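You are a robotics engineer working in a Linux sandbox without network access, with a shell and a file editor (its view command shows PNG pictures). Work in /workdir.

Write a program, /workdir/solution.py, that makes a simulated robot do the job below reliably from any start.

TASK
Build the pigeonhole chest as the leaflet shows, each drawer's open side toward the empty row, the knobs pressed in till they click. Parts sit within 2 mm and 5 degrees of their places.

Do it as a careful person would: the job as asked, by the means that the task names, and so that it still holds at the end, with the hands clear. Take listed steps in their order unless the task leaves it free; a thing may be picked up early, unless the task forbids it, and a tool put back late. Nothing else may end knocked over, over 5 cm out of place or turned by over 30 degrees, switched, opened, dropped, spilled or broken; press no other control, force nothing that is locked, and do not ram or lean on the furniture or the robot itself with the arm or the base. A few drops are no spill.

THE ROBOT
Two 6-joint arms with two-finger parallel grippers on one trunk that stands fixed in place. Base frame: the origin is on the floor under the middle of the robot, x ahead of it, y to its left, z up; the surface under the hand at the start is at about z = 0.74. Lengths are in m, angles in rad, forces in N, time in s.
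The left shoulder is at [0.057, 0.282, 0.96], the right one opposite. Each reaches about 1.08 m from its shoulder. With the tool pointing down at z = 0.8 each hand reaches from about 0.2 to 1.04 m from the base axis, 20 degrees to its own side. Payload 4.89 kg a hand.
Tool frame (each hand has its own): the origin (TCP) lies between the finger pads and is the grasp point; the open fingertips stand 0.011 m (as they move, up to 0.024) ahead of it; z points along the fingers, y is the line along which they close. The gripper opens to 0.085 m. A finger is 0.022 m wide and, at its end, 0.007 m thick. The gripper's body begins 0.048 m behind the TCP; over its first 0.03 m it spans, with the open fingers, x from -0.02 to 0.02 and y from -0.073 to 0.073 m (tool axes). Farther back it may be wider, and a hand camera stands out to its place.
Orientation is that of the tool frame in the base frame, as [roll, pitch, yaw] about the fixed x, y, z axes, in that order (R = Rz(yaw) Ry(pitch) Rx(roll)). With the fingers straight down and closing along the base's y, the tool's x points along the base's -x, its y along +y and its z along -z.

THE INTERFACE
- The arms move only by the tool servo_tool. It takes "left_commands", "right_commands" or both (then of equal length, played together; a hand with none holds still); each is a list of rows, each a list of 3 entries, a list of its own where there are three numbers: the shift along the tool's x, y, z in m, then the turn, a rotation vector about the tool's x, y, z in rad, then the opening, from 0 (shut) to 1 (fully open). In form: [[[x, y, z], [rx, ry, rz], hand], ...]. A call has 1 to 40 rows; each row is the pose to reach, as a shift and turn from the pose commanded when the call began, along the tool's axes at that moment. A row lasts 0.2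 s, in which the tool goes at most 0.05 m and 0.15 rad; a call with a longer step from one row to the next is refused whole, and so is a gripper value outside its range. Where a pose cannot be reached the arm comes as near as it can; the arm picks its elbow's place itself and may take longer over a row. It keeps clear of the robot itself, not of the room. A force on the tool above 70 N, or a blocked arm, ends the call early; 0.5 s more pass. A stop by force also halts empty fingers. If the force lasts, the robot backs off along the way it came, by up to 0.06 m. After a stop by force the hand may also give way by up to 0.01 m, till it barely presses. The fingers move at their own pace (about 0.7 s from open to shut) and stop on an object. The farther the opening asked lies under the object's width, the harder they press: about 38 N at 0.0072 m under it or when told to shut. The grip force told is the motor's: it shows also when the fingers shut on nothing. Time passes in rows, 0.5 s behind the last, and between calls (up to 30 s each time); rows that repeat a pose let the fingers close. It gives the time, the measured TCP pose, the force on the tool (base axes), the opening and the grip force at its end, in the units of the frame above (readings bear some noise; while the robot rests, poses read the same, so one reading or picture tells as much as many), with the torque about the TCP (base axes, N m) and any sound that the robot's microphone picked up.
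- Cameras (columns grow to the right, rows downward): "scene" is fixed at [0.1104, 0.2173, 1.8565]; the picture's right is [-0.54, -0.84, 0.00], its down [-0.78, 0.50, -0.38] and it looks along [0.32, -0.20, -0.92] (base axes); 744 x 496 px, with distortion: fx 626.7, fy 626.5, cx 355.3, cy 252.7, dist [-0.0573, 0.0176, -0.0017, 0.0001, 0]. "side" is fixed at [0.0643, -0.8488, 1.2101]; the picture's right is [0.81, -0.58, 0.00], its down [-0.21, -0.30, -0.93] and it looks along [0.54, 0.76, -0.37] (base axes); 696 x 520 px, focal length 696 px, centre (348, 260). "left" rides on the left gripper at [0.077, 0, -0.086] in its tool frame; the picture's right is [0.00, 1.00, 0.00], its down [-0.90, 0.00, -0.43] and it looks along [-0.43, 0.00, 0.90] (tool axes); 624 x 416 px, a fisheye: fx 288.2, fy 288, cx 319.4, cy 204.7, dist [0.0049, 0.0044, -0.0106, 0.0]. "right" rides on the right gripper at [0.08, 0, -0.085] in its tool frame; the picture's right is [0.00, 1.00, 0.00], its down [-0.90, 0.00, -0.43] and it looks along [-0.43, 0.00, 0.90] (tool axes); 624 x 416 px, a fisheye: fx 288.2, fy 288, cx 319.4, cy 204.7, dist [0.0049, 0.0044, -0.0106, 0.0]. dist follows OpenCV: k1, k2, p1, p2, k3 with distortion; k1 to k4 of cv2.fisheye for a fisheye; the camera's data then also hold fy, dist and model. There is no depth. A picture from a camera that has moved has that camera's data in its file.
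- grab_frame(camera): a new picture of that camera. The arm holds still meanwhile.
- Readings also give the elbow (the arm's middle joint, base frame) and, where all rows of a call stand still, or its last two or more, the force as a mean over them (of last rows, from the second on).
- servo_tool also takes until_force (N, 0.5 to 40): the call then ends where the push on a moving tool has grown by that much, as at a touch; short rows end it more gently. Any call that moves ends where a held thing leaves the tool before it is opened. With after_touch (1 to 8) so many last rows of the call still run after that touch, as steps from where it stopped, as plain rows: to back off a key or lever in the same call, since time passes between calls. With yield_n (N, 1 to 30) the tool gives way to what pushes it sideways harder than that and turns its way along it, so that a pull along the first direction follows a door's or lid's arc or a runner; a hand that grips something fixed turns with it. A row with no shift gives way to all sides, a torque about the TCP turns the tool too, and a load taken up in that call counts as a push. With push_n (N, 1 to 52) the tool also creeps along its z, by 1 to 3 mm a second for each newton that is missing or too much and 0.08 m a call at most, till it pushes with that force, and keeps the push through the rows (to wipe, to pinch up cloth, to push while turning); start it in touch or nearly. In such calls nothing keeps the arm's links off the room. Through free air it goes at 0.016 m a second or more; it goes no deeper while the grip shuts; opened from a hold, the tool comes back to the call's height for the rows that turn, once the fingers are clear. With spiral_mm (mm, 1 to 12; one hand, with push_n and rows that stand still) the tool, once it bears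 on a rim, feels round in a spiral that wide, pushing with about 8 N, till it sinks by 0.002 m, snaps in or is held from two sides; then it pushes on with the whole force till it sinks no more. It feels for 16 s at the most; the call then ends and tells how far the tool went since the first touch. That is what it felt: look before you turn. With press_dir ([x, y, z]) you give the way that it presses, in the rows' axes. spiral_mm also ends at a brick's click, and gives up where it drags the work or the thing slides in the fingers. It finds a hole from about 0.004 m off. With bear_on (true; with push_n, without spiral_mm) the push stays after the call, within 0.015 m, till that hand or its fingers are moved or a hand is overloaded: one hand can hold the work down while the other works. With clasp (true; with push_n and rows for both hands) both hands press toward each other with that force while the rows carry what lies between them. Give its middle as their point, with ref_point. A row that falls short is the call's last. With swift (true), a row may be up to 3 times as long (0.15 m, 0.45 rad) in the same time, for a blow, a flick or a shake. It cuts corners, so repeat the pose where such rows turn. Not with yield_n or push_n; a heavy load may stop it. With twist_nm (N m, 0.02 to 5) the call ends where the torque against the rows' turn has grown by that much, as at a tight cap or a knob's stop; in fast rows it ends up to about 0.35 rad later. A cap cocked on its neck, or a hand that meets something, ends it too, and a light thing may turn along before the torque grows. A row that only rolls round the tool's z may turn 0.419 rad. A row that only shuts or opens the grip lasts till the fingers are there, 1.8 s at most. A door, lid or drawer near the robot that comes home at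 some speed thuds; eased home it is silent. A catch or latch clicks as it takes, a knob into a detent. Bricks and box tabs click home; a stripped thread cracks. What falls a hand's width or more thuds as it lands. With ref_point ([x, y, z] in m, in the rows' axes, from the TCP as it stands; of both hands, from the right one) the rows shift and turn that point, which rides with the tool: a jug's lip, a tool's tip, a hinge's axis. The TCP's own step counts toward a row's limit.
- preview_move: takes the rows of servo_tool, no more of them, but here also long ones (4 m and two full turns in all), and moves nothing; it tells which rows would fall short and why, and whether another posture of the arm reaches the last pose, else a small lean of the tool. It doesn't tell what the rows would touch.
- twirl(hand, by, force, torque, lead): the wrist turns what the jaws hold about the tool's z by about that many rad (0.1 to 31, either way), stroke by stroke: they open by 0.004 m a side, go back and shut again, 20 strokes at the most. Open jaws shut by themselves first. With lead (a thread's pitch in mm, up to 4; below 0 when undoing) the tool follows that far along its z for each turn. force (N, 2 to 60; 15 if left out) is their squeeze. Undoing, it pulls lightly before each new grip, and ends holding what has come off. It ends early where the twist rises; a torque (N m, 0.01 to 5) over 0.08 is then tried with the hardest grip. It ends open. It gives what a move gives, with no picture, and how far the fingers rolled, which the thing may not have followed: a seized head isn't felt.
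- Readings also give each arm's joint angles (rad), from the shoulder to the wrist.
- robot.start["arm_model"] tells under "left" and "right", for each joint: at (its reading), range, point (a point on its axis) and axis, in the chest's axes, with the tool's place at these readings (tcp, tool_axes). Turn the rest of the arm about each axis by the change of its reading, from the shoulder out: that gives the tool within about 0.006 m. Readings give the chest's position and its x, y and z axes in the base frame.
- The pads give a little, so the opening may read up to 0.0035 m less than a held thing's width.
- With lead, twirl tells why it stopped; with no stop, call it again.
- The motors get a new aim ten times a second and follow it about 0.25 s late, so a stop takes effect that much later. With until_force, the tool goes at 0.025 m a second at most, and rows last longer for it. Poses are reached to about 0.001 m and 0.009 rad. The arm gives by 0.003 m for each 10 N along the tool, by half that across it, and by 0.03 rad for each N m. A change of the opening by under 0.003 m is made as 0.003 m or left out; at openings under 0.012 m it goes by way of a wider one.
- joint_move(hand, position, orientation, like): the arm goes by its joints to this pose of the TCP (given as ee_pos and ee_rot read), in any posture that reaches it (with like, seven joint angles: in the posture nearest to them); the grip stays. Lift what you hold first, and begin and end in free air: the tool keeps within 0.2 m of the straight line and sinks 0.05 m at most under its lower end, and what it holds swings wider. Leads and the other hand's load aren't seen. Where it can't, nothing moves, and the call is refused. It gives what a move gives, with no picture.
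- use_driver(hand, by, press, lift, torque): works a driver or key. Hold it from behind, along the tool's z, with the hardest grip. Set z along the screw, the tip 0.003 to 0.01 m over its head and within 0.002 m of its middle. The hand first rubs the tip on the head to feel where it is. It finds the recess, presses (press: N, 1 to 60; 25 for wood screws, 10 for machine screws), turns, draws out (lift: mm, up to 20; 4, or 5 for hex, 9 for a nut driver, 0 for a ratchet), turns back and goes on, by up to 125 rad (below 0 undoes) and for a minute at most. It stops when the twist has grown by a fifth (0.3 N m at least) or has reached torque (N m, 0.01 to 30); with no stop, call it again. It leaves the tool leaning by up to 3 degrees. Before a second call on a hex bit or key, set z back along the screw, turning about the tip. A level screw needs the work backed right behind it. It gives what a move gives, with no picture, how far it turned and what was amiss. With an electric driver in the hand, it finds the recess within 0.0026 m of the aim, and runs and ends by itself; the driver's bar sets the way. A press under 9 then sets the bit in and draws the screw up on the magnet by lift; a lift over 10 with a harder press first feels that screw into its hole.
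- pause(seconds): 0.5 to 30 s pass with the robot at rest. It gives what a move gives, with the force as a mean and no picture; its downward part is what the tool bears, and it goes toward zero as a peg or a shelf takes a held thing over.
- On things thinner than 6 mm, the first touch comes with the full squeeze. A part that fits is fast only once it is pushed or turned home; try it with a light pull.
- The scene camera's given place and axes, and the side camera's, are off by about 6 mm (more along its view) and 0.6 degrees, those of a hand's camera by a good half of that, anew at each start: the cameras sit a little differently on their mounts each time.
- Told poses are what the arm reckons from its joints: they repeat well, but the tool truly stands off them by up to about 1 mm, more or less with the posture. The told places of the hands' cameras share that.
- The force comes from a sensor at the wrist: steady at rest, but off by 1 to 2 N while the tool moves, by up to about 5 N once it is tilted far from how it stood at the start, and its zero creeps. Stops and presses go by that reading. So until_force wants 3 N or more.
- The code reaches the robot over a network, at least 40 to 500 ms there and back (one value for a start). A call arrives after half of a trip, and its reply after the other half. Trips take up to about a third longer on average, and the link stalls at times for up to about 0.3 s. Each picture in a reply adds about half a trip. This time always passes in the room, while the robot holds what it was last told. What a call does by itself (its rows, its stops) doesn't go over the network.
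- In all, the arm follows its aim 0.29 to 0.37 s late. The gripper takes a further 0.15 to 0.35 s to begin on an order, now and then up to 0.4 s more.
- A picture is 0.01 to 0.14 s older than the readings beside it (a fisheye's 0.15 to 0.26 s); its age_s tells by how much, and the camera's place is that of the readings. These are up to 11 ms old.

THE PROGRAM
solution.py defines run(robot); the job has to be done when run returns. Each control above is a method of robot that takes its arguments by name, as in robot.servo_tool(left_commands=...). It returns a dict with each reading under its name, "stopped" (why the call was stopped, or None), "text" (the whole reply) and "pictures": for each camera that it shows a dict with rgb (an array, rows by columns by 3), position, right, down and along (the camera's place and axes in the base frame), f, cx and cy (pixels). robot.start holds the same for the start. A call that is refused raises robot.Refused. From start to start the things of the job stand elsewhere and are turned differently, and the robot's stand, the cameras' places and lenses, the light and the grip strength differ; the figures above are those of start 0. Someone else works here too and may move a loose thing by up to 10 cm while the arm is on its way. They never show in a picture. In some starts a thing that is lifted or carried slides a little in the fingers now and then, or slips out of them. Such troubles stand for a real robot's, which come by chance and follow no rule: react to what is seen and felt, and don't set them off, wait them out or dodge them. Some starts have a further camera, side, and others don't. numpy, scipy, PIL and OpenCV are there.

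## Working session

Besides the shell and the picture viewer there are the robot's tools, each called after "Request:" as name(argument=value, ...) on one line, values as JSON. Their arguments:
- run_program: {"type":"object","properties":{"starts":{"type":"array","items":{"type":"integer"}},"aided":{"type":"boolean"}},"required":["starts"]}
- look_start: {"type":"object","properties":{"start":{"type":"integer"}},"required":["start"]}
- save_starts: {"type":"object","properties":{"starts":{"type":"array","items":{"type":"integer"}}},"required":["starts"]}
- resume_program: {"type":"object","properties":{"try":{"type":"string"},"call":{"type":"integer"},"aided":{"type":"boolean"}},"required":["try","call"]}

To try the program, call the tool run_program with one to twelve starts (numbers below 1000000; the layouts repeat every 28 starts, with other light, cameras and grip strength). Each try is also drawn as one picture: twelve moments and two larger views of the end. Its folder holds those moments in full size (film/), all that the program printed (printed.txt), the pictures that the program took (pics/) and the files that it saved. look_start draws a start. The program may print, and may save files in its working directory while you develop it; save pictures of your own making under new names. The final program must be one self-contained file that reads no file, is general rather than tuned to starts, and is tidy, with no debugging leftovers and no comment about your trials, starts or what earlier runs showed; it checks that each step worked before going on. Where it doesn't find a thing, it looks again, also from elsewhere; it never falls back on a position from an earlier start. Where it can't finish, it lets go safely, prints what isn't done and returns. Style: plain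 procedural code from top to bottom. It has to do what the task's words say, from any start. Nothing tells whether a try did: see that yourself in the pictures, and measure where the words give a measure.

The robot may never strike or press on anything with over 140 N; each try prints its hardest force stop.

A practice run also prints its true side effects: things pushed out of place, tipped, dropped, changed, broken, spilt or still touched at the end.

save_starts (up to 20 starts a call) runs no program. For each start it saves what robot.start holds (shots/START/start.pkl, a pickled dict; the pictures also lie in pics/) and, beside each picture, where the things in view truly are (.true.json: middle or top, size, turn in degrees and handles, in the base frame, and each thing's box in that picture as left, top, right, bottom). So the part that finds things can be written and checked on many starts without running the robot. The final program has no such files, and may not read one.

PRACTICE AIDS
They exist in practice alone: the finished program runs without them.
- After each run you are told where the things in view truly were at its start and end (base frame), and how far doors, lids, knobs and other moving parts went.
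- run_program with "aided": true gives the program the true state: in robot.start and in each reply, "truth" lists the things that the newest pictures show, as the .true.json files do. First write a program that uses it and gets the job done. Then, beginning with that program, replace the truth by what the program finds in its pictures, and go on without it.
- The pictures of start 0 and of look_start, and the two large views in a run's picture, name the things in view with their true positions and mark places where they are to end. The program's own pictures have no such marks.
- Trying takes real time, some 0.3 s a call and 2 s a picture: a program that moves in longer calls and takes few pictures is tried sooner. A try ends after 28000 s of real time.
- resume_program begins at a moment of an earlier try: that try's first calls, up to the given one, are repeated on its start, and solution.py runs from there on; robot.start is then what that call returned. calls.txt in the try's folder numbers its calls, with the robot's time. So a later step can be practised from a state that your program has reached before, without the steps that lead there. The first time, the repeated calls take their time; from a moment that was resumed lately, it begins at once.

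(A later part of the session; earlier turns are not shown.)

```bash
cd /workdir; cat src/d_see.py
```

```text
# ---------------------------------------------------------------- pictures

REDNESS = np.float32([1, -1.6, 0.6])    # of the logarithms of red, green and blue; wood has more than the table


def camera_pose(picture):
    T = pose(picture["position"])
    T[:3, :3] = Rotation.from_matrix(np.array([picture[a] for a in ("right", "down", "along")]).T).as_matrix()
    return T


def make_view(hand, picture, grippers):
    rgb = np.asarray(picture["rgb"], np.float32)
    logs = np.log(cv2.GaussianBlur(rgb, (0, 0), 0.8) + 4)
    told = camera_pose(picture)
    view = dict(picture, hand=hand, grippers=grippers, told=told, tool=told @ inv(state["mount"][hand]),
                light=(rgb / 255) ** 1.6, logs=logs, red=logs @ REDNESS)
    red, seen, _ = from_above(view, view["red"], TABLE, told[:3, 3], 0.3, 0.005)
    return dict(view, table_red=np.percentile(red[seen > 0], 15) if seen.any() else 0.0)


def eye(view):
    return view["told"] @ state["mount_error"][view["hand"]]


def pixels(view, points):
    """Where points, given in the camera's frame, show in the fisheye picture."""
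    r = np.hypot(points[..., 0], points[..., 1]) + 1e-12
    t = np.arctan2(r, points[..., 2])
    scale = t * np.polyval(np.r_[view["dist"][::-1], 1.0], np.minimum(t, 1.2) ** 2) / r
    return np.stack([view["cx"] + view["f"] * points[..., 0] * scale,
                     view["cy"] + view["fy"] * points[..., 1] * scale], -1)


def in_picture(view, uv, margin=4):
    rows, columns = view["red"].shape
    round_part = np.hypot(uv[..., 0] - view["cx"], uv[..., 1] - view["cy"]) < 1.03 * view["f"] - margin
    return round_part & (uv > margin).all(-1) & (uv < (columns - margin, rows - margin)).all(-1)


def sample(image, uv):
    uv = uv.astype(np.float32)
    return cv2.remap(image, uv[..., 0], uv[..., 1], cv2.INTER_LINEAR, borderMode=cv2.BORDER_REPLICATE)


def hidden(source, points, boxes, grow):
    """Which points a box hides from the source."""
    ray = (points - source)[:, None]
    ray = np.where(np.abs(ray) < 1e-9, 1e-9, ray)
    a, b = (boxes[:, 0] - grow - source) / ray, (boxes[:, 1] + grow - source) / ray
    enter, leave = np.minimum(a, b).max(2), np.maximum(a, b).min(2)
    return ((enter < leave) & (enter < 1) & (enter > 0)).any(1)


def unhidden(view, points, things):
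    """Which points (base frame) none of the things hides from the camera."""
    seen = np.ones(len(points), bool)
    for one in things:
        back = inv(one["pose"])
        seen[seen] = ~hidden((back @ eye(view))[:3, 3], carry(back, points[seen]), SHAPES[one["kind"]]["boxes"], -2e-4)
    return seen


def in_sight(view, points, things):
    """Which points (base frame) the picture shows, with the grippers and the things in the way."""
    seen = in_picture(view, pixels(view, carry(inv(eye(view)), points)))
    for hand, (T, opening) in view["grippers"].items():
        boxes = gripper_boxes(opening)[:-2 if hand == view["hand"] else None]
        seen[seen] = ~hidden((inv(T) @ eye(view))[:3, 3], carry(inv(T), points[seen]), boxes, (0.0015, 0.0005, 0.0015))
    return seen & unhidden(view, points, things)


# ---------------------------------------------------------------- fitting shapes to the edges in pictures

def knob_edges(source):
    """The outline of a knob as seen from a point in its own frame and, from near by, its rims too."""
    across, side = np.hypot(*source[1:]), np.arctan2(source[2], source[1])
    edges = []
    for (u, r), (u2, r2) in zip(KNOB_PROFILE[1:-1], KNOB_PROFILE[2:]):
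        if r != 0.005 and (u, r) != (0.015, 0.004):
            edges.append(ring(0, 0, 1000 * u, 1000 * r, int(3600 * r))[:, [2, 0, 1, 5, 3, 4]])
        grazing = (r + (r2 - r) * (source[0] - u) / (u2 - u)) / across if u2 > u else 1.0
        for a in side + np.arccos(grazing) * np.array([-1, 1]) if abs(grazing) < 1 else ():
            ends = [1000 * np.array([x, y * np.cos(a), y * np.sin(a)]) for x, y in ((u, r), (u2, r2))]
            edges.append(edge(*ends, 1.2))
    edges = np.vstack(edges)
    back = source - edges[:, :3]
    back /= np.linalg.norm(back, axis=1, keepdims=True)
    beyond = 0.025 if np.linalg.norm(source) > 0.21 else 0.0
    path = edges[:, None, :3] + np.arange(-beyond, 0.025, 0.0005)[:, None] * back[:, None]
    radius = np.interp(path[..., 0], *KNOB_PROFILE.T, left=0, right=0)
    return edges[(np.hypot(path[..., 1], path[..., 2]) > radius - 0.00015).all(1)]


def outline(view, parts, others, whole=False):
    """The edge points of some parts that a picture shows (or would show whole), in the frame of the first part."""
    edges = []
    for part in parts:
        own, T = SHAPES[part["kind"]]["edges"], inv(parts[0]["pose"]) @ part["pose"]
        if part["kind"] == "knob":
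            own = knob_edges((inv(part["pose"]) @ eye(view))[:3, 3])
        edges.append(np.hstack([carry(T, own[:, :3]), own[:, 3:] @ T[:3, :3].T]))
    edges = np.vstack(edges)
    points = carry(parts[0]["pose"], edges[:, :3])
    return edges[unhidden(view, points, parts) if whole else in_sight(view, points, parts + others)]


def crossings(view, edges, T, reach):
    """For edge points posed in the camera's frame: pixels, normals, and the contrast along each normal."""
    uv = pixels(view, carry(T, edges[:, :3]))
    along = pixels(view, carry(T, edges[:, :3] + 1e-4 * edges[:, 3:])) - uv
    along /= np.linalg.norm(along, axis=1, keepdims=True) + 1e-12
    normal = along[:, ::-1] * (-1, 1)
    steps = np.arange(-4 * reach - 3, 4 * reach + 4) / 4
    centre = uv[:, None] + steps[:, None] * normal[:, None]
    light = sum(sample(view["light"], centre + k * along[:, None]) for k in (-1, 0, 1)) / 3
    level = gaussian_filter1d(light.sum(2), 20, axis=1, mode="nearest")[:, 3:-3]
    return uv, normal, np.linalg.norm(light[:, 6:] - light[:, :-6], axis=2) / (level + 0.05) ** 0.6


def nearest_edge(contrast, reach):
    """How many pixels off the best edge lies on each normal, and how far to trust it."""
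    steps = np.arange(-4 * reach, 4 * reach + 1) / 4
    peaks = np.pad((contrast[:, 1:-1] >= contrast[:, :-2]) & (contrast[:, 1:-1] > contrast[:, 2:]), ((0, 0), (1, 1)))
    merit = peaks * contrast / (contrast + 0.15) * np.exp(-(steps / reach) ** 2)
    best = merit.argmax(1)
    top = contrast[np.arange(len(best)), best] * (merit.max(1) > 0)
    mass = np.maximum(contrast - 0.7 * top[:, None], 0) * (np.abs(steps - steps[best, None]) < 1.3)
    return mass @ steps / (mass.sum(1) + 1e-9), np.clip((top - 0.025) / 0.08, 0, 1)


def slopes(view, edges, posed, x, normal):
    """How many pixels each edge point moves along its normal for each of the unknowns."""
    shifted = [pixels(view, carry(posed(x + 1e-5 * e, view), edges[:, :3])) for e in np.eye(len(x) + 1)[:, 1:]]
    return np.stack([((uv - shifted[0]) * normal).sum(1) / 1e-5 for uv in shifted[1:]], 1)


def sweep(sights, posed, x, spans):
    """The unknowns, among all within the spans, that lay the most edge points on edges."""
    rates = [slopes(v, e, posed, x, crossings(v, e, posed(x, v), 1)[1]) for v, e in sights]
    pace = 1.3 / (np.sqrt((np.vstack(rates) ** 2).mean(0)) + 1e-9)
    axes = [np.linspace(-s, s, 2 * min(int(np.ceil(s / p)), 14) + 1) for s, p in zip(spans, pace)]
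    trials = np.stack(np.meshgrid(*axes), -1).reshape(-1, len(x))
    votes = np.zeros(len(trials))
    for (view, edges), rate in zip(sights, rates):
        reach = int(min((np.abs(rate) @ spans).max(), 60)) + 2
        contrast = crossings(view, edges, posed(x, view), reach)[2]
        merit = gaussian_filter1d(contrast / (contrast + 0.1), 2, axis=1)
        for row, r in zip(merit, rate):
            votes += row[np.clip(4 * (trials @ r + reach) + 0.5, 0, 8 * reach).astype(int)]
    votes *= 1 - 0.02 * ((trials / (spans + 1e-9)) ** 2).sum(1)
    return x + trials[votes.argmax()]


def polish(sights, posed, x, spread, reaches=(4, 3, 2, 2)):
    """Refines the unknowns. Also returns the share of the edge points that then lie on an edge."""
    for reach in reaches:
        rates, offs, trusts = [], [], []
        for view, edges in sights:
            _, normal, contrast = crossings(view, edges, posed(x, view), reach)
            off, trust = nearest_edge(contrast, reach)
            rates, offs, trusts = rates + [slopes(view, edges, posed, x, normal)], offs + [off], trusts + [trust]
        rate, off, trust = np.vstack(rates), np.concatenate(offs), np.concatenate(trusts)
        step = np.zeros(len(x))
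        for scale in np.geomspace(reach, reach / 5, 6):
            weight = trust / (1 + ((off - rate @ step) / scale) ** 2)
            step = np.linalg.solve(rate.T * weight @ rate + np.diag(spread ** -2.0),
                                   rate.T * weight @ off - x / spread ** 2)
        x = x + step
    on_edge = np.minimum(2 * trust, 1) * (np.abs(off - rate @ step) < 0.8)
    return x, float(np.mean(np.minimum(on_edge, np.minimum(np.roll(on_edge, 1), np.roll(on_edge, 2)))))


def fit(views, parts, others, spans, spread):
    """The first part's pose that suits the pictures, and how well. Spans and spread go by its own axes."""
    T, quality = parts[0]["pose"], 0.0
    spans, spread = np.array(spans, float), np.array(spread, float)
    sights = [(view, outline(view, parts, others)) for view in views]
    sights = [(view, edges) for view, edges in sights if len(edges) > 12]
    if not sights:
        return T, quality

    def posed(x, view):
        return inv(eye(view)) @ T @ pose(x[:3], x[3:])

    x = sweep(sights, posed, np.zeros(6), spans) if spans.any() else np.zeros(6)
    x, quality = polish(sights, posed, x, spread)
    return T @ pose(x[:3], x[3:]), quality


# ---------------------------------------------------------------- searching the table

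LYING = ("drawer on its back", "drawer on its side")
TIPPED = {"drawer on its back": "drawer", "drawer on its side": "drawer", "drawer on its front": "drawer on its back"}
STANDING = ("strip on its edge", "knob on its head")
SEAT = {"shelf": 0.006, "upright": 0.006, "knob": 0.01}    # how high a part's origin lies over what it rests on
TOPS = {"case": TABLE + 0.076, "rack": TABLE + 0.025, "block": TABLE + 0.014}
KNOB_RESTS = ((0.01, 0.0), (0.0107, 0.267))    # height and dip
RESTING = (0.01, 0.01, 0.0003, 0.002, 0.002, 0.1)
RACK_SLOTS = [pose((0, y, 0.006)) for y in (-0.06, -0.02, 0.02, 0.06)]


def from_above(view, image, height, centre, half, cell):
    """A picture laid out on a level plane: rows go along x, columns along y. Also where it is valid."""
    xs, ys = (c + np.arange(-half, half + cell / 2, cell) for c in centre[:2])
    points = np.stack(np.broadcast_arrays(xs[:, None], ys[None], height), -1)
    uv = pixels(view, carry(inv(eye(view)), points))
    few = points[::4, ::4]
    seen = in_sight(view, few.reshape(-1, 3), []).reshape(few.shape[:2]).astype(np.uint8)
    seen = cv2.resize(cv2.erode(seen, np.ones((3, 3))), points.shape[1::-1], interpolation=cv2.INTER_NEAREST)
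    return sample(image, uv), seen.astype(np.float32), points


def edge_field(logs):
    """Edge strength by twice the direction across the edge (two channels), and the rise in redness (two more)."""
    gx, gy = (cv2.Sobel(logs, cv2.CV_32F, k, 1 - k) / 8 for k in (0, 1))
    xx, yy, xy = (gx * gx).sum(2), (gy * gy).sum(2), (gx * gy).sum(2)
    rise = np.dstack([gx @ REDNESS, gy @ REDNESS])
    return np.dstack([np.dstack([xx - yy, 2 * xy]) / (xx + yy + 0.003)[..., None],
                      rise / (np.linalg.norm(rise, axis=2, keepdims=True) + 0.02)])


def stencil(edges, yaw, cell):
    """Level edge points, which have the wood to their left, as a kernel for edge_field."""
    points = carry(flat(0, 0, 0, yaw), edges[:, :3])[:, :2] / cell
    size = int(np.abs(points).max()) + 4
    a = np.arctan2(edges[:, 4], edges[:, 3]) + yaw + np.pi / 2
    kernel = np.zeros((2 * size + 1, 2 * size + 1, 4), np.float32)
    np.add.at(kernel, tuple(np.round(points + size).astype(int).T),
              np.c_[np.cos(2 * a), np.sin(2 * a), np.cos(a), np.sin(a)])
    return cv2.GaussianBlur(kernel, (0, 0), 0.8) / len(edges)


def sightings(view, kind, base, centre, half, count):
    """The level poses at which a shape's mark shows best in a picture, the best first."""
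    edges = SHAPES[kind]["mark"]
    size = np.linalg.norm(edges[:, :2], axis=1).max()
    cell = np.clip(size / 25, 0.0015, 0.003)
    widest = np.pi if kind in ("knob",) + LYING else {"easel": 0.4, "knob on its head": 0.1}.get(kind, np.pi / 2)
    yaws = np.arange(-widest, widest, 2 * cell / size)
    logs, seen, points = from_above(view, view["logs"], base + edges[0, 2], centre, half + size, cell)
    field = edge_field(logs) * seen[..., None]
    scores = []
    for yaw in yaws:
        kernel = stencil(edges, yaw, cell)
        scores.append(sum(cv2.filter2D(field[..., k], -1, kernel[..., k], borderType=cv2.BORDER_CONSTANT)
                          for k in range(2 if kind == "case" or base > TABLE + 0.012 else 4)))
    which, score = np.argmax(scores, 0), np.max(scores, 0)
    score[np.abs(points[..., :2] - centre[:2]).max(2) > half] = 0
    rows, columns = np.nonzero((score == cv2.dilate(score, np.ones((9, 9)))) & (score > 0.08))
    order = np.argsort(-score[rows, columns])[:count]
    return [flat(*points[r, c, :2], base, yaws[which[r, c]]) for r, c in zip(rows[order], columns[order])]


def colours(view, points):
    return sample(view["logs"], pixels(view, carry(inv(eye(view)), points))[None])[0]


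def redness(view, points, others):
    """How much redder than the table those points are that show."""
    shown = in_sight(view, points, others)
    return np.median(colours(view, points)[shown] @ REDNESS) - view["table_red"] if shown.any() else 0.0


def behind(source, points, surface):
    """Where the rays through points meet a level surface."""
    return source + (points - source) * (surface + 0.001 - source[2]) / (points[:, 2:] - source[2])


def thing(kind, T):
    return {"kind": kind, "pose": T}


def name(one):
    """What a thing is, however it lies."""
    return one["kind"].split()[0]


def support(one):
    """The height of the surface that a part rests on: the table, or a thing that it has fallen onto."""
    return min(TABLE, *TOPS.values(), key=lambda z: abs(z + SEAT.get(one["kind"], 0) - one["pose"][2, 3]))


def distance_to(things, points):
    """How far each point lies from the footprints of the things."""
    least = np.full(len(points), 1.0)
    for one in things:
        corners = carry(inv(level_frame(one["pose"])) @ one["pose"], SHAPES[one["kind"]]["boxes"].reshape(-1, 3))
        footprint = np.array([[np.r_[corners.min(0)[:2], -1], np.r_[corners.max(0)[:2], 1]]])
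        least = np.minimum(least, -depth_in(footprint, carry(inv(level_frame(one["pose"])), points)))
    return least


def overlap(one, others):
    """How far the middle line of a thing reaches into the others."""
    ends = SHAPES[one["kind"]]["boxes"][:, :, 0]
    points = carry(one["pose"], np.outer(np.linspace(ends.min(), ends.max(), 9), (1, 0, 0)))
    tops = [carry(other["pose"], SHAPES[other["kind"]]["edges"][:, :3])[:, 2].max() for other in others]
    return -distance_to([other for other, top in zip(others, tops) if top > support(one) + 0.003], points).min()


def has_colour(view, one, others):
    """Whether a thing has the red or the pale wood where it should, and a strip on its edge bare table beside it."""
    kind, T, top = one["kind"], one["pose"], SHAPES[one["kind"]]["mark"][:, :3]
    if kind in LYING:
        front, back = (redness(view, carry(T, top * (0.02, 0.8, 1) + (x, 0, 0)), others) for x in (0.031, -0.033))
        return front > max(0.11, back + 0.03)
    if kind == "strip on its edge" and support(one) == TABLE:
        for flank in (carry(T, top * (0.9, 0, 0) + (0, y, 0)) for y in (-0.027, 0.027)):
            if in_sight(view, flank, others).mean() < 0.4 or redness(view, flank, others) > 0.08:
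                return False
    least, most = {"drawer": (0.11, 1), "drawer on its front": (0.02, 0.13)}.get(kind, (-1, 1))
    if name(one) == "strip":
        least = 0.13 if support(one) == TABLE else 0.19
    return least < redness(view, carry(T, top * (0.7, 0.5, 1)), others) < most


def pallor(logs, surface):
    """What sets pale wood apart: from the table more red, which may be overexposed; from other wood more blue."""
    return logs @ (REDNESS + 0.06) + 0.06 * (logs[:, 0] > np.log(255)) if surface == TABLE else logs[:, 2] / 4


def likeness(view, knob, others):
    """How well a patch of pale wood on a bare surface fills a knob's outline, and no more than that."""
    T, source, surface = knob["pose"], eye(view)[:3, 3], support(knob)
    if knob["kind"] in STANDING:
        T = T @ pose((0, 0, 0.007), (0, -np.pi / 2, 0))
    ray = T[:3, 3] - source
    axes = np.linalg.svd(ray[None])[2][1:]
    grid = np.array(list(product(np.arange(-0.03, 0.03, 0.002), repeat=2)))
    outside = np.min([np.linalg.norm(grid - u * axes @ T[:3, 0], axis=1) - r
                      for u, r in ((0.001, 0.0095), (0.012, 0.0058), (0.0185, 0.004))], axis=0)
    points = T[:3, 3] + grid @ axes
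    inner, outer = points[outside < -0.0015], points[np.abs(outside - 0.0045) < 0.0015]
    shows = in_sight(view, inner, others)
    bare = [in_sight(view, behind(source, p, surface), others) for p in (inner, outer)]
    if shows.sum() < 20 or bare[1].sum() < 15:
        return 0.0
    inner, outer = inner[shows], outer[bare[1]]
    wood, ground = (pallor(colours(view, p), surface) for p in (inner, outer))
    step = np.median(wood) - np.median(ground)
    divide = np.median(ground) + 0.45 * step
    plausible = redness(view, inner, []) < 0.16 and (surface > TABLE or redness(view, outer, []) < 0.09)
    seen = min(shows.mean() / 0.8, 1) * min(0.6 + 0.6 * bare[0].mean(), 1) * min(0.5 + bare[1].mean(), 1)
    return plausible * seen * (wood > divide).mean() * (ground < divide).mean() * np.clip(step / 0.04 - 0.5, 0, 1)


def settle(views, one, others, span=0.004):
    """Fits a thing that is at rest."""
    kind, T = one["kind"], one["pose"]
    size = np.linalg.norm(SHAPES[kind]["mark"][:, :2], axis=1).max()
    spans = (span, 0.04 if kind == "easel" else span, 0, 0, 0, min(span / size, 0.3))
    spread = RESTING
    starts = [T, T @ flat(0, 0, 0, np.pi / 2)] if kind in ("drawer", "drawer on its front") else [T]
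    if kind == "knob":
        spread = (0.01, 0.01, 0.0005, 0.001, 0.008, 0.2)
        starts = [flat(*T[:2, 3], support(one) + z, yaw_of(T)) @ pose(vector=(0, dip, 0)) for z, dip in KNOB_RESTS]
    T, quality = max((fit(views, [thing(kind, S)], others, spans, spread) for S in starts), key=lambda f: f[1])
    if kind == "knob":
        T, quality = fit(views, [thing(kind, T)], others, np.zeros(6), spread)
    return dict(thing(kind, T), quality=quality)


def judge(view, one, others, span=0.004):
    """A thing fitted to one picture, with its merit: how well it fits, less if much of it is hidden."""
    seen = settle([view], one, others, span)
    showing = len(outline(view, [seen], others)) / len(outline(view, [seen], [], whole=True))
    if name(one) == "knob":
        merit = likeness(view, seen, others) * min(0.6 + 0.6 * seen["quality"], 1)
    else:
        merit = seen["quality"] * min(showing / 0.7, 1) * has_colour(view, seen, others)
    doubt = {"drawer on its front": 0.75}.get(one["kind"], 1 if one["kind"] == name(one) else 0.9)
    return dict(seen, showing=showing, merit=merit * doubt)


def distinct(found):
    """The surest of the finds that overlap, the surest first."""
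    kept = []
    for one in sorted(found, key=lambda f: -f["merit"]):
        if one["merit"] > 0.35 and overlap(one, kept) < -0.002:
            kept.append(one)
    return kept


def search(views, kind, others, centre=None, half=0.24, count=12, surface=TABLE):
    """The things of a kind that the pictures show on a surface, around a place or under the cameras."""
    base = surface + SEAT.get(kind, 0)
    return distinct([judge(view, thing(kind, T), others) for view in views
                     for T in sightings(view, kind, base, eye(view)[:3, 3] if centre is None else centre, half, count)
                     if overlap(thing(kind, T), others) < 0.008])
```

```bash
cd /workdir; cat src/f_work.py
```

```text
# ---------------------------------------------------------------- planning

WIDTH = {"shelf": 0.006, "upright": 0.006, "strip": 0.018, "drawer": 0.055, "knob": 0.02}
LIFT = {"shelf": 0.085, "upright": 0.085, "strip": 0.03, "drawer": 0.085, "knob": 0.03}


def grip_at(tips, yaw, lean, width, wider=0.012, cost=0.0):
    """A way to hold a part: the tool's pose in the part's level frame, and the openings shut and before."""
    return {"tool": tool(tips, yaw, lean) @ pose((0, 0, -fingertip(width))), "width": width,
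            "opening": width + wider, "cost": cost}


def fitting_grips(kind):
    """The grips with which a part can be put into the chest."""
    if kind == "knob":
        return [grip_at((0.0075, 0, -0.0003), np.pi, -0.87, 0.02)]
    if kind == "strip":
        return [grip_at((x, 0, 0.0022), yaw, 0, 0.018, cost=abs(x) * 12)
                for x in np.arange(-4, 5) * 0.023 for yaw in (0, np.pi)]
    height, yaws, wider = (0.038, (-np.pi / 2, np.pi / 2), 0.012) if kind == "drawer" else (0.034, (0, np.pi), 0.016)
    return [grip_at((0, 0, height), yaw, lean, WIDTH[kind], wider, abs(lean) * 3)
            for lean in (0, 0.15, -0.15, 0.3, -0.3) for yaw in yaws]


def moving_grips(one):
    """The grips with which a drawer or a knob can be taken out of a tight spot."""
    if one["kind"] == "drawer":
        return [grip_at((0, 0, height), yaw, lean, width, 0.008, abs(lean))
                for yaw, (height, width) in zip(QUARTERS, [(0.054, 0.049), (0.04, 0.055)] * 2)
                for lean in (0, 0.25, -0.25)]
    if one["kind"] in TIPPED:
        length, width, height = SHAPES[one["kind"]]["boxes"][0, 1]
        return tipping_grips(one["kind"]) + [grip_at((0, 0, height - 0.025), yaw, 0, 2 * half, 0.008, 2)
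                                             for yaw, half in zip(QUARTERS, [width, length] * 2)]
    if one["kind"] in STANDING:
        return [grip_at(carry(flat(0, 0, height + 0.008 * abs(lean), yaw), (aside, 0, 0)), yaw, lean, width, 0.009,
                        abs(lean) + 30 * height + 40 * abs(aside))
                for yaw, lean, aside in product(np.arange(12) * np.pi / 6, (0, 0.3, -0.3, 0.6, -0.6), (0, 0.005, -0.005))
                for height, width in ((0.003, 0.02), (0.016, 0.014))]
    walls = [yaw_of(T) - yaw_of(one["pose"]) for T in (state["case"], state["fixed"][-1]["pose"])]
    yaws = np.r_[np.arange(12) * np.pi / 6, np.add.outer(walls, QUARTERS).ravel()]
    grips = []
    for yaw, lean, aside in product(yaws, (0, 0.3, -0.3), np.arange(-3, 4) * 0.0025):
        ends = np.outer((-1, 1), KNOB_PROFILE[:, 1]) * abs(np.cos(yaw)) - KNOB_PROFILE[:, 0] * np.sin(yaw)
        middle = (aside + 0.002 * np.cos(yaw), (ends.max() + ends.min()) / 2, 0)
        cost = min(2.5 * abs(np.sin(2 * yaw)), 1) + 0.3 * abs(np.sin(yaw)) + abs(lean) + 40 * abs(aside)
        tips = carry(flat(0, 0, 0.011 * abs(lean) - 0.007, yaw), middle)
        grips.append(grip_at(tips, yaw, lean, np.ptp(ends), 0.009, cost))
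    return grips


def tipping_grips(kind):
    """The slanting grips with which a fallen drawer is given a quarter turn toward upright."""
    length, width, height = SHAPES[kind]["boxes"][0, 1]
    tipped = pose((height / 2, 0, length), (0, -np.pi / 2, 0))
    after = flat(0, 0, 0, np.pi / 2 * (kind == "drawer on its back")) @ tipped
    grips = [grip_at((length - 0.021, 0, height - 0.021), yaw, -lean * np.cos(yaw), 2 * width, 0.01, abs(lean - 0.8))
             for yaw in (0, np.pi) for lean in (0.8, 0.6, 1.0)]
    return [dict(grip, put=after @ grip["tool"], becomes=TIPPED[kind]) for grip in grips]


def beside(one):
    """What a gripper has to keep clear of when it takes a part."""
    return chest() + around(one)


def ease(hand, T, grip, lift, things):
    """How well a hand can work at a pose: up to about 2, less where it has failed, far below 0 if it cannot."""
    failures = sum(h == hand and np.abs(twist(inv(F) @ T) / (0.01, 0.01, 0.01, 0.2, 0.2, 0.2)).max() < 1
                   for h, F in state["failed"])
    if failures > 1 or not (reachable(hand, T) and reachable(hand, raised(T, lift))):
        return -9.0
    free = min(room(T, grip[width], things) for width in ("width", "opening"))
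    if free < 0.002 or apart(hand, raised(T, lift), PARKED[other_hand(hand)]) < 0.05:
        return -9.0
    spare = slack(hand, raised(T, lift))
    comfort = min(spare / 0.05, 1) + 0.3 * min(spare, 0.3) - 0.05 * wrist_turn(hand, T) ** 2
    return min(free / 0.01, 1) + comfort - failures / 2


def ways_to_take(one, grips, things):
    """The hands and grips that can take a part from among some things, each with its ease, the best first."""
    T = level_frame(one["pose"])
    ways = [(ease(hand, T @ grip["tool"], grip, LIFT[name(one)], things) - grip["cost"], hand, grip)
            for hand in HANDS for grip in grips]
    return sorted([way for way in ways if way[0] > -5], key=lambda way: -way[0])


def choose(one, things):
    """The best hand, grip and slot for bringing a part into the chest, with their ease, or None."""
    kind, plans = one["kind"], []
    if kind not in NUMBER:
        return None
    slots = next(slots for needed, slots in state["to do"] if needed == kind)
    if kind == "drawer" and not one.get("faced"):
        slots = half_turns(slots[0])
    for here, hand, grip in ways_to_take(one, fitting_grips(kind), things):
        for slot in slots:
            T = raised(state["case"] @ slot @ grip["tool"], 0.005)
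            there = ease(hand, T, grip, LIFT[kind], state["fixed"] + (chest() if kind == "knob" else []))
            if kind == "knob":
                there += np.cos(yaw_of(T) + (0.9 if hand == "left" else -0.9)) - 1
            plans += [(here + there, hand, grip, slot)] * int(there > -5)
    return max(plans, key=lambda plan: plan[0], default=None)


def toppling(one, things):
    """The hand, the pose of its shut fingers and the stroke that lay a standing strip or knob flat, or None."""
    if name(one) == "strip":
        places = [flat(x, 0, 0.0135, yaw) for x in (0, 0.04, -0.04) for yaw in QUARTERS[1::2]]
    else:
        places = [flat(0, 0, 0.0225, k * np.pi / 6) for k in range(12)]
    pushes = [grip_at(carry(T, (0.022, 0, 0)), yaw_of(T), 0, 0, 0, 20 * abs(T[0, 3])) for T in places]
    for _, hand, push in ways_to_take(one, pushes, things):
        T = level_frame(one["pose"]) @ push["tool"]
        stroke = pose(0.028 * T[:3, 0] + 0.005 * UP if name(one) == "strip" else 0.044 * T[:3, 0])
        if room(stroke @ T, 0, things) > 0.002 and overlap(thing(one["kind"], stroke @ one["pose"]), things) < -0.005:
            return hand, push, stroke
    return None


def free_spots(one):
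    """Places on the table with room round them, the roomy and near ones first."""
    points = np.array([(x, y, TABLE) for x in np.arange(0.3, 0.9, 0.03) for y in np.arange(-0.6, 0.61, 0.03)])
    free = np.minimum(distance_to(beside(one), points), inside_table(points) + 0.03)
    merit = np.minimum(free, 0.11) - 0.05 * np.linalg.norm(points - one["pose"][:3, 3], axis=1)
    return [points[k] for k in np.argsort(-merit) if free[k] > 0.065]


# ---------------------------------------------------------------- taking and moving parts

def steer(hand, view, goal, **options):
    """Moves to a pose, allowing for how far the picture says the hand stands off its aim."""
    return move(hand, state["aim"][hand] @ inv(view["tool"]) @ goal, **options)


def check_hold(hand):
    if reading(hand, "grip_width") < state["load"]["width"] - min(0.008, state["load"]["width"] / 2):
        state["load"] = None
        raise Mishap("the part slipped out of the fingers")


def fail(hand, T, reason):
    """Notes that a hand could not work at a pose, and gives up the step."""
    state["failed"].append((hand, T))
    raise Mishap(reason)


def hover(hand, one, grip):
    """Brings the fingers to 0.02 m over a grip, by a close look at the part."""
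    state["grip"][hand] = grip["opening"]
    T = level_frame(one["pose"]) @ grip["tool"]
    if travel(hand, raised(T, 0.05)):
        fail(hand, T, "the arm did not get there")
    view = look(hand)
    seen = judge(view, one, beside(one), 0.006)
    note("hover", one["kind"], seen["quality"], seen["merit"], seen["showing"], twist(inv(one["pose"]) @ seen["pose"]))
    for shape in [shape for shape in shapes_of("knob") if name(one) == "knob" and shape != one["kind"]]:
        for rival in search([view], shape, beside(one), one["pose"][:3, 3], 0.02, 3, support(one))[:1]:
            if rival["merit"] > max(seen["merit"], 0.5):
                one.update(rival)
                raise Rethink()
    if seen["merit"] < 0.35 and seen["quality"] < (0.5 if one["kind"] == "knob" else 0.35):
        forget(one)
        fail(hand, T, "the part is not where it was")
    turned = abs(wrap(yaw_of(seen["pose"]) - yaw_of(one["pose"])))
    one.update(seen, faced=one.get("faced", False) and turned < 0.5)
    T = level_frame(one["pose"]) @ grip["tool"]
    if turned > 0.5 or room(T, grip["opening"], beside(one)) < 0.0015 - 0.001 * one.get("doubts", 0):
        one["doubts"] = one.get("doubts", 0) + 1
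        raise Rethink()
    if steer(hand, view, raised(T, 0.02), step=0.005, until_force=5):
        fail(hand, T, "something is in the way")


def grasp(hand, one, grip):
    """Takes a part and lifts it a little."""
    hover(hand, one, grip)
    T = raised(state["aim"][hand], -0.02)
    if move(hand, T, step=0.003, until_force=4, rest=2):
        fail(hand, T, "something is in the way")
    width = set_grip(hand, 0.0)
    note("closed", width, float(reading(hand, "gripper_force")), reading(hand, "wrist_force"))
    if not min(grip["width"], WIDTH[name(one)]) - 0.003 < width < grip["width"] + 0.003:
        let_go(hand, width + 0.008)
        fail(hand, T, "the fingers did not close on the part")
    forget(one)
    held = inv(level_frame(one["pose"]) @ grip["tool"]) @ one["pose"]
    state["load"] = {"hand": hand, "part": one, "grip": grip, "width": width, "taken": held, "held": held}
    move(hand, raised(state["aim"][hand], 0.03), step=0.008)
    check_hold(hand)


def let_go(hand, opening):
    set_grip(hand, opening)
    state["load"] = None
    move(hand, raised(state["aim"][hand], 0.04), step=0.01)


def carry_to(T, height):
    """Takes the held part to so high over a pose of the tool."""
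    hand = state["load"]["hand"]
    stopped = travel(hand, raised(T, height))
    check_hold(hand)
    if stopped:
        fail(hand, T, "the arm did not get there")


def set_down(T):
    """Puts the held part on the table, which it should meet when the tool is at T."""
    hand, grip = state["load"]["hand"], state["load"]["grip"]
    carry_to(T, 0.035)
    move(hand, raised(T, -0.012), step=0.002, until_force=3)
    let_go(hand, grip["opening"] + 0.004)


def prospect(one, kind, T):
    """How well the work could go on with a part if it lay at T, as that kind: up to about 4."""
    moved, things = dict(thing(kind, T), faced=one.get("faced")), beside(one)
    if kind in STANDING:
        return 3.0 * bool(toppling(moved, things))
    if kind in TIPPED:
        return 2 * max(ease(hand, T @ grip["tool"], grip, 0.03, things)
                       for hand in HANDS for grip in tipping_grips(kind))
    plan = choose(moved, things)
    return plan[0] if plan else -9.0


def relocate(one):
    """Moves a drawer or a knob to a free spot, turned so that it can be fitted from there."""
    for _, hand, grip in ways_to_take(one, moving_grips(one), beside(one))[:6]:
        put, kind = grip.get("put", grip["tool"]), grip.get("becomes", one["kind"])
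        for spot in free_spots(one)[:120:3]:
            poses = [flat(*spot + UP * (one["pose"][2, 3] - support(one)), k * np.pi / 6) for k in range(12)]
            options = [(prospect(one, kind, T), T) for T in poses if ease(hand, T @ put, grip, 0.03, beside(one)) > 1]
            merit, T = max(options, key=lambda option: option[0], default=(0, None))
            if merit > 2.8:
                note("relocate", one["kind"], hand, twist(one["pose"]), twist(grip["tool"]), twist(T))
                grasp(hand, one, grip)
                set_down(T @ put)
                take_stock([look_at(hand, spot, 0.2)], [name(one)])
                return True
    return False


def drag(strip):
    """Slides a strip under the fingertips to where it can be gripped."""
    rim, near = SHAPES["strip"]["mark"][::5, :3], beside(strip)
    presses = [grip_at((x, y, 0.01 + 0.01 * abs(lean)), yaw, lean, 0.05, 0, 10 * abs(x) + 150 * abs(y) + 5 * abs(lean))
               for x, y, lean, yaw in product((0, 0.05, -0.05), (0, 0.005, -0.005), (0, 0.22, -0.22), QUARTERS[1::2])]
    ways = ways_to_take(strip, presses, near)
    for distance, (_, hand, press) in product((0.025, 0.04, 0.06, 0.085, 0.11, 0.14), ways[:4]):
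        options = []
        for a, yaw in product(np.arange(16) * np.pi / 8, (0, 2 * distance, -2 * distance)):
            way = [strip["pose"] @ flat(t * distance * np.cos(a), t * distance * np.sin(a), 0, t * yaw)
                   for t in np.linspace(0.01 / distance, 1, 6)]
            points = np.vstack([carry(T, rim) for T in way])
            if distance_to(near, points).min() > 0.003 and inside_table(points).min() > -0.01:
                merit = prospect(strip, "strip", way[-1])
                feasible = (ease(hand, T @ press["tool"], press, 0.03, near) > -5 for T in way)
                if merit > 3.6 - 10 * distance and all(feasible):
                    options.append((merit - abs(yaw) - 5 * abs(press["tool"][1, 2] * np.sin(a)), way[-1]))
        if options:
            goal = max(options, key=lambda option: option[0])[1]
            note("drag", hand, twist(press["tool"]), twist(inv(strip["pose"]) @ goal))
            hover(hand, strip, press)
            move(hand, raised(state["aim"][hand], -0.028), step=0.002, until_force=4)
            T = state["aim"][hand]
            move(hand, goal @ inv(strip["pose"]) @ T, step=0.004, push_n=6, press_dir=(-UP @ T[:3, :3]).tolist())
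            move(hand, raised(state["aim"][hand], 0.04), step=0.01)
            forget(strip)
            take_stock([look_at(hand, goal[:3, 3], 0.22)], ["strip"])
            if any(gap(one["pose"], strip["pose"]) < 0.008 for one in of_kind("strip")):
                fail(hand, T, "the strip did not slide")
            return True
    return False


def push_over(one):
    """Lays flat a strip that stands on its edge or a knob that stands on its head, with the shut fingers."""
    plan = toppling(one, beside(one))
    if not plan:
        return False
    hand, push, stroke = plan
    note("push over", one["kind"], hand, twist(one["pose"]), twist(push["tool"]))
    hover(hand, one, push)
    T = raised(state["aim"][hand], -0.02)
    if move(hand, T, step=0.003, until_force=4):
        fail(hand, T, "something is in the way")
    move(hand, stroke @ state["aim"][hand], step=0.002, until_force=5, rest=2)
    move(hand, raised(state["aim"][hand], 0.04), step=0.01)
    forget(one)
    look_again(name(one), (stroke @ one["pose"])[:3, 3], 0)
    if any(other["kind"] in STANDING and gap(other["pose"], one["pose"]) < 0.04 for other in of_kind(name(one))):
        fail(hand, T, "the part did not tip over")
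    return True


def make_room(parts):
    """Lays or moves one of the parts so that it can be taken for fitting, or else a neighbour out of its way."""
    for one in sorted(parts, key=lambda one: -one.get("merit", 1)):
        if one["kind"] in STANDING and push_over(one):
            return True
        if (one["kind"] == "strip" and drag(one)) or (name(one) in ("drawer", "knob") and relocate(one)):
            return True
    neighbours = [(distance_to(parts, one["pose"][None, :3, 3])[0], one)
                  for one in of_kind("drawer") + of_kind("knob")]
    return any(relocate(one) for away, one in sorted(neighbours, key=lambda n: n[0]) if 0 < away < 0.1)
```

```bash
cd /workdir; cat src/g_fit.py; cat tl.py; python tl.py 045_start205 0 17
```

```text
# ---------------------------------------------------------------- watching a held part

def watch(hand, place, kind):
    """Posts the free hand beside the working one, where its camera sees a place from the side."""
    watcher = other_hand(hand)
    side = 1 if watcher == "left" else -1
    working = np.vstack([arm_balls(hand, raised(state["aim"][hand], dz)) for dz in (0, -0.04)])
    state["grip"][watcher] = 0.0
    for back, swing in product((0, 0.04, 0.09, 0.15), (0, 0.3, -0.3)):
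        bearing, away, height = (1.25 + swing, 0.2 + back, 0.12) if kind == "knob" else (0.9 + swing, 0.26 + back, 0.19)
        ahead = np.array([np.cos(bearing), -side * np.sin(bearing), 0])
        tilt = pose(vector=(np.arctan2(away, height) - 0.5) * np.cross(ahead, UP))
        T = tilt @ tool((0, 0, 0), -side * (bearing + 1.05))
        T[:3, 3] = place - away * ahead + height * UP - T[:3, :3] @ state["mount"][watcher][:3, 3]
        if min(apart(watcher, S, working) for S in route(watcher, T)) > 0.022 and room(T, 0, state["fixed"]) > 0.02:
            if back or swing: note("WATCH", back, swing)
            return fly(watcher, T)
    note("WATCH none")


def in_hand(views, kind, held):
    """A held part's pose in the tool frame as the pictures show it, and how sure that is."""
    T = views[0]["tool"]
    pivot = pose(held[:3, 3] if kind == "knob" else (0, 0, fingertip(WIDTH[kind]) - 0.008))

    def slid(x):
        return pivot @ pose(x[:3], x[3:6]) @ inv(pivot) @ held

    def posed(x, view):
        return inv(eye(view)) @ T @ np.diag([1, 1 + x[6], 1, 1]) @ slid(x)

    def sights(x):
        pairs = [(view, outline(view, [thing(kind, T @ slid(x))], chest())) for view in views]
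        return [(view, edges) for view, edges in pairs if len(edges) > 12]

    spread = np.array([0.01, 0.001, 0.01, 0.003, 0.1, 0.01, 1e-4 / WIDTH[kind]])
    searches = [(0, 0, 0.002, 0.03), (0, 0, 0.012, 0.16), (0.022, 0, 0.012, 0.16), (0, 0, 0.025, 0.4)]
    searches += [(sunk, swung, 0.012, 0.16) for sunk in (0, 0.02) for swung in (-0.3, 0.3)]
    if kind == "knob":
        spread[3:6] = (0.03, 0.2, 0.03)
        searches = [(0, 0, 0.002, 0.09)] + [(0, 0.45 * k, 0.008, 0.25) for k in (0, 1, -1, 2, -2, 3, -3)]
    best = (held, 0.0)
    for sunk, swung, shift, swing in searches:
        x = np.array([0, 0, sunk, 0, swung, 0, 0])
        if best[1] < 0.52 and sights(x):
            x = sweep(sights(x), posed, x, np.array([shift, 0, shift, 0, swing, 0, 0]))
            x, quality = polish(sights(x), posed, x, spread) if sights(x) else (x, 0.0)
            if quality > best[1] + 0.04:
                note("  in hand", quality, x, [len(e) for _, e in sights(x)])
                best = (slid(x), quality)
    return best


def sight(hand, kind):
    """Pictures by both hands: the working hand's view, the case in it (or None) and how surely the held part shows."""
    check_hold(hand)
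    views, load = [look(hand), look(other_hand(hand))], state["load"]
    case, from_side = (see_case(view, [thing(kind, views[0]["tool"] @ load["held"])]) for view in views)
    if case is None and from_side is None:
        return views[0], None, 0.0
    if case is None or from_side is None:
        case = from_side = from_side if case is None else case
    views[1]["told"] = case @ inv(from_side) @ views[1]["told"]
    state["case"] = levelled(case)
    load["held"], quality = in_hand(views, kind, load["held"])
    return views[0], case, quality


# ---------------------------------------------------------------- fitting parts into the chest

ENTRY = {"shelf": 0.07, "upright": 0.07, "strip": 0.009, "drawer": 0.07, "knob": 0.007}
LET_GO = {"shelf": 0.0, "upright": 0.0, "strip": 0.0, "drawer": 0.034, "knob": 0.001}
HALF_LENGTH = {"shelf": 0.092, "upright": 0.083, "strip": 0.075, "drawer": 0.03, "knob": 0.0}


def offset(hand, goal, part, kind):
    """How a part stands off a goal, in level axes that turn with the hand: shift of its leading end, and turn."""
    axes = turn((0, 0, yaw_of(state["aim"][hand])))
    lead = (0.022 if kind == "knob" else 0, 0, 0)
    return np.r_[(carry(part, lead) - carry(goal, lead)) @ axes, twist(part @ inv(goal))[3:] @ axes]


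def bring(hand, kind, slot):
    """Takes the held part over its slot, high enough even if it has slid in the fingers."""
    above = state["case"] @ raised(slot, ENTRY[kind])
    carry_to(above @ inv(state["load"]["held"]), 0.02 if kind in ("strip", "knob") else 0.035)
    watch(hand, above[:3, 3], kind)


def line_up(hand, kind, slot):
    """Brings the held part just over its slot. Returns its height over the slot."""
    above, load = raised(slot, ENTRY[kind] + 0.003), state["load"]
    for attempt in range(7):
        view, case, quality = sight(hand, kind)
        if case is None:
            find_case(other_hand(hand))
            bring(hand, kind, slot)
            continue
        if kind == "knob" and (quality < 0.3 or not -0.6 < twist(load["held"] @ inv(load["taken"]))[4] < 0.3):
            raise Mishap("the knob has turned in the fingers")
        off = offset(hand, case @ above, view["tool"] @ load["held"], kind)
        note("off", off)
        worst = max(abs(off[0]), abs(off[1]) + abs(off[5]) * HALF_LENGTH[kind], abs(off[2]) / 3)
        straight = np.abs(off[3:5]).max() < (0.05 if kind == "knob" else 0.012)
        if worst < 0.0005 + 0.0002 * attempt and straight and quality > 0.3:
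            return ENTRY[kind] + 0.003 + off[2]
        steer(hand, view, raised(case @ above, 0.01 * (quality < 0.3)) @ inv(load["held"]), step=0.01, rest=2)
    raise Mishap("the part could not be lined up")


def jiggle(hand, kind, drop, size):
    """Lowers a held part slowly while its ends feel about for their way in."""
    T, poses = state["aim"][hand], []
    middle = flat(*(T @ state["load"]["held"])[:3, 3], yaw_of(T))
    for k in range(1, 39):
        a, b, c = size * min(k / 3, (38 - k) / 5, 1) * np.sin(2 * np.pi * k / np.array([8, 11, 13]))
        if kind in ("drawer", "knob"):
            x, y, yaw = a, b, c / 0.1 * (kind == "drawer")
        else:
            x, y, yaw = 0.7 * c, (a + b) / 2, (a - b) / 2 / HALF_LENGTH[kind]
        poses.append(middle @ flat(x, y, -drop * k / 38, yaw) @ inv(middle) @ T)
    return play(hand, poses + [poses[-1]] * 2, touching=True)


def lower(hand, by, force, step):
    """Goes down till it meets resistance. Returns how far it got."""
    start = state["aim"][hand]
    move(hand, raised(start, -by), step=step, until_force=force, rest=2)
    return start[2, 3] - measured(hand)[2, 3]


def put_in(hand, kind, slot):
    """Feeds the held part into its slot and lets go of it there."""
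    bring(hand, kind, slot)
    for attempt in range(6):
        height = line_up(hand, kind, slot)
        move(hand, raised(state["aim"][hand], ENTRY[kind] + 0.0005 - height))
        jiggle(hand, kind, 0.0025 if kind == "knob" else 0.0035, 0.0012 + 0.0003 * attempt)
        lower(hand, 0.005, 4, 0.001)
        view, case, quality = sight(hand, kind)
        off = offset(hand, (state["case"] if case is None else case) @ slot, view["tool"] @ state["load"]["held"], kind)
        note("OFF", kind, off, quality)
        height = off[2]
        if kind == "knob":
            entered = height < 0.004 and np.linalg.norm(off[:2]) < 0.003 and np.abs(off[3:5]).max() < 0.25
        else:
            entered = height < ENTRY[kind] - 0.005 and np.abs(off[3:5]).max() < 0.04
        for push in range(5 if entered and quality > 0.3 else 0):
            height -= lower(hand, height - LET_GO[kind] + 0.004 * (kind in BOARDS + ("strip",)), 5, 0.002)
            note("down", kind, 1000 * height, reading(hand, "wrist_force"))
            if height < LET_GO[kind] + 0.004:
                return let_go(hand, WIDTH[kind] + 0.008)
            jiggle(hand, kind, 0.001, 0.0012 + 0.0004 * push)
            height -= 0.001
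        move(hand, raised(state["aim"][hand], ENTRY[kind] + 0.012 - height), step=0.004, rest=2)
    raise Mishap("the part would not go in")


TOP = {"shelf": 0.07, "upright": 0.07, "strip": 0.01, "drawer": 0.07, "knob": 0.007}


def press_home(hand, kind, slot):
    """Presses on a part with shut fingers till it sits at its height; a knob has to click too. False if none is felt."""
    top = raised(state["case"] @ slot, TOP[kind])
    yaws = [heading(hand, top[:3, 3])] if kind == "knob" else yaw_of(top) + np.array([-1, 1]) * np.pi / 2
    T = min((tool(top[:3, 3], yaw) for yaw in yaws), key=lambda T: abs(wrist_turn(hand, T)))
    T = leaned_to_reach(hand, T @ pose((0, 0, -fingertip(0))))
    state["grip"][hand] = 0.0
    park(other_hand(hand))
    for height in (0.045, 0.03):
        move(hand, raised(T, height), rest=2)
    for force in (25, 35, 48) if kind == "knob" else (0, 12, 20):
        lower(hand, state["aim"][hand][2, 3] - T[2, 3] + 0.008, 5, 0.002)
        if force and measured(hand)[2, 3] - T[2, 3] > -0.005:
            play(hand, [state["aim"][hand]] * 8, push_n=force)
            note("pushed", reading(hand, "wrist_force"), 1000 * (measured(hand)[2, 3] - T[2, 3]))
            move(hand, raised(T, 0.008), step=0.004)
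            lower(hand, 0.016, 5, 0.002)
        height = measured(hand)[2, 3] - T[2, 3]
        note("PRESSED", kind, force, 1000 * height, state["heard"], 1000 * gap(measured(hand), T))
        move(hand, raised(T, 0.012), step=0.006)
        if height < -0.005:
            return False
        if height < 0.0013 and (kind != "knob" or "snap" in state["heard"] or "click" in state["heard"]):
            return True
    raise GiveUp("the " + kind + " does not sit right")


def free_hands():
    """Sets down on the table what a hand still holds: where it lay before, or else on a free spot."""
    if not state["load"]:
        return
    hand, one, grip = (state["load"][key] for key in ("hand", "part", "grip"))
    rests = [one["pose"]] * (one["kind"] not in BOARDS and support(one) == TABLE)
    rests += [pose(spot - (*one["pose"][:2, 3], support(one))) @ one["pose"] for spot in free_spots(one)[:90:3]]
    poses = [rest @ inv(state["load"][held]) for held, rest in product(("held", "taken"), rests)]
    for T in islice((T for T in poses if ease(hand, T, grip, 0.035, beside(one)) > -5
                     and lowest(T, grip["opening"]) > TABLE - 0.005), 2):
        try:
            return set_down(T)
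        except Mishap:
            if not state["load"]:
                return
    lower(hand, state["aim"][hand][2, 3] - TABLE, 4, 0.004)
    let_go(hand, grip["opening"])


def fit_part(kind):
    """Brings a part of a kind into its slot, looking again after whatever goes wrong."""
    mishaps = 0
    for _ in range(24):
        place = None
        try:
            on_chest = [one for one in of_kind(kind) if support(one) == TOPS["case"]]
            parts = on_chest if on_chest and mishaps < 6 else of_kind(kind)
            if not parts:
                raise Mishap("no such part is in sight")
            plans = [(choose(one, beside(one)), one) for one in parts]
            plans = [(plan, one) for plan, one in plans if plan]
            if not plans:
                place = parts[mishaps % len(parts)]["pose"][:3, 3]
                if not make_room(parts):
                    raise Mishap("there is no room for the fingers")
                continue
            (_, hand, grip, slot), one = max(
                plans, key=lambda p: p[0][0] + 2 * min(p[1].get("merit", 1), 0.7) + 9 * p[1].get("faced", 0))
            place = one["pose"][:3, 3]
            if kind == "drawer" and not one.get("faced"):
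                face_drawer(one)
                continue
            note("PLAN", kind, hand, twist(one["pose"]), twist(grip["tool"]))
            state["heard"] = ""
            grasp(hand, one, grip)
            put_in(hand, kind, slot)
            if not press_home(hand, kind, slot):
                find_case(hand)
                if not press_home(hand, kind, slot):
                    raise Mishap("the part is not in its place")
            state["built"].append((kind, slot))
            return
        except Rethink:
            note("RETHINK")
            continue
        except Mishap as mishap:
            note("MISHAP", mishap)
            print("Trouble with the %s: %s." % (kind, mishap))
            free_hands()
            if mishaps == 10:
                break
            look_again(kind, place, mishaps)
            mishaps += 1
    raise GiveUp("the next " + kind + " could not be fitted")


def leaflet_steps():
    """The leaflet's steps: each part with its slot in the case's frame. The row at -y stays empty."""
    cells = [(x, y) for y in (0.056, 0) for x in (-0.062, 0, 0.062)]
    order = [("shelf", half_turns(flat(0, y, 0.006))) for y in (0.028, -0.028)]
    order += [("upright", half_turns(flat(x, 0, 0.006, np.pi / 2))) for x in (0.031, -0.031)]
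    order += [("strip", half_turns(flat(0, y, 0.076))) for y in (0.09, -0.09)]
    order += [("drawer", [flat(x, y, 0.006)]) for x, y in cells]
    order += [("knob", [flat(x, y, 0.091, k * np.pi / 8) @ pose(vector=(0, np.pi / 2, 0)) for k in range(16)])
              for x, y in sorted(cells, key=lambda cell: -carry(state["case"], (*cell, 0))[0])]
    return order


def build():
    survey()
    if np.sin(yaw_of(state["case"])) > 0:
        state["case"] = state["case"] @ flat(0, 0, 0, np.pi)
    state["to do"] = leaflet_steps()
    while state["to do"]:
        if len(state["to do"]) == NUMBER["knob"]:
            take_stock(overview("right") + overview("left"), ["knob"])
        fit_part(state["to do"][0][0])
        state["to do"].pop(0)


def run(robot):
    state.update(robot=robot, read=robot.start, built=[], fixed=[], loose=[], failed=[], load=None, heard="")
    state["aim"] = {hand: measured(hand) for hand in HANDS}
    state["grip"] = {hand: FULL_OPENING for hand in HANDS}
    state["mount"] = {hand: inv(measured(hand)) @ camera_pose(robot.start["pictures"][hand]) for hand in HANDS}
    state["mount_error"] = {hand: np.eye(4) for hand in HANDS}
    try:
        build()
        note("DONE")
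    except Exception as reason:
        note("GIVEUP", reason, _tb.format_exc()[-400:] * (not isinstance(reason, GiveUp)))
        left = ", ".join("%d x %s" % (still_wanted(kind), kind) for kind in NUMBER if still_wanted(kind))
        print("Not finished: %s. Still to fit: %s." % (reason, left))
        free_hands()
    travel("left", PARK["left"])
"""python tl.py RUN first count [step] : tiles pictures of a run, labelled with view index and time"""
import sys,glob,cv2,json,numpy as np
d='runs/'+sys.argv[1]; a,n=int(sys.argv[2]),int(sys.argv[3]); st=int(sys.argv[4]) if len(sys.argv)>4 else 1
files=sorted([f for f in glob.glob(d+'/pics/*.png') if not f.split('/')[-1].startswith('000')],key=lambda f:int(f.split('/')[-1].split('_')[0]))
calls=[l.split() for l in open(d+'/calls.txt') if 'grab_frame' in l]
print(len(files),len(calls))
ims=[]
for k in range(a,min(a+n*st,len(files)),st):
    i=cv2.resize(cv2.imread(files[k]),None,fx=.5,fy=.5,interpolation=cv2.INTER_AREA)
    ims.append(cv2.putText(i,'v%d c%s %ss %s'%(k,calls[k][0],calls[k][1].split('.')[0],files[k].split('_')[-1][0]),(5,15),0,.5,(0,255,255),2))
while len(ims)%5: ims.append(ims[0]*0)
cv2.imwrite('v/a.png',np.vstack([np.hstack(ims[k:k+5]) for k in range(0,len(ims),5)]))
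17 17
```

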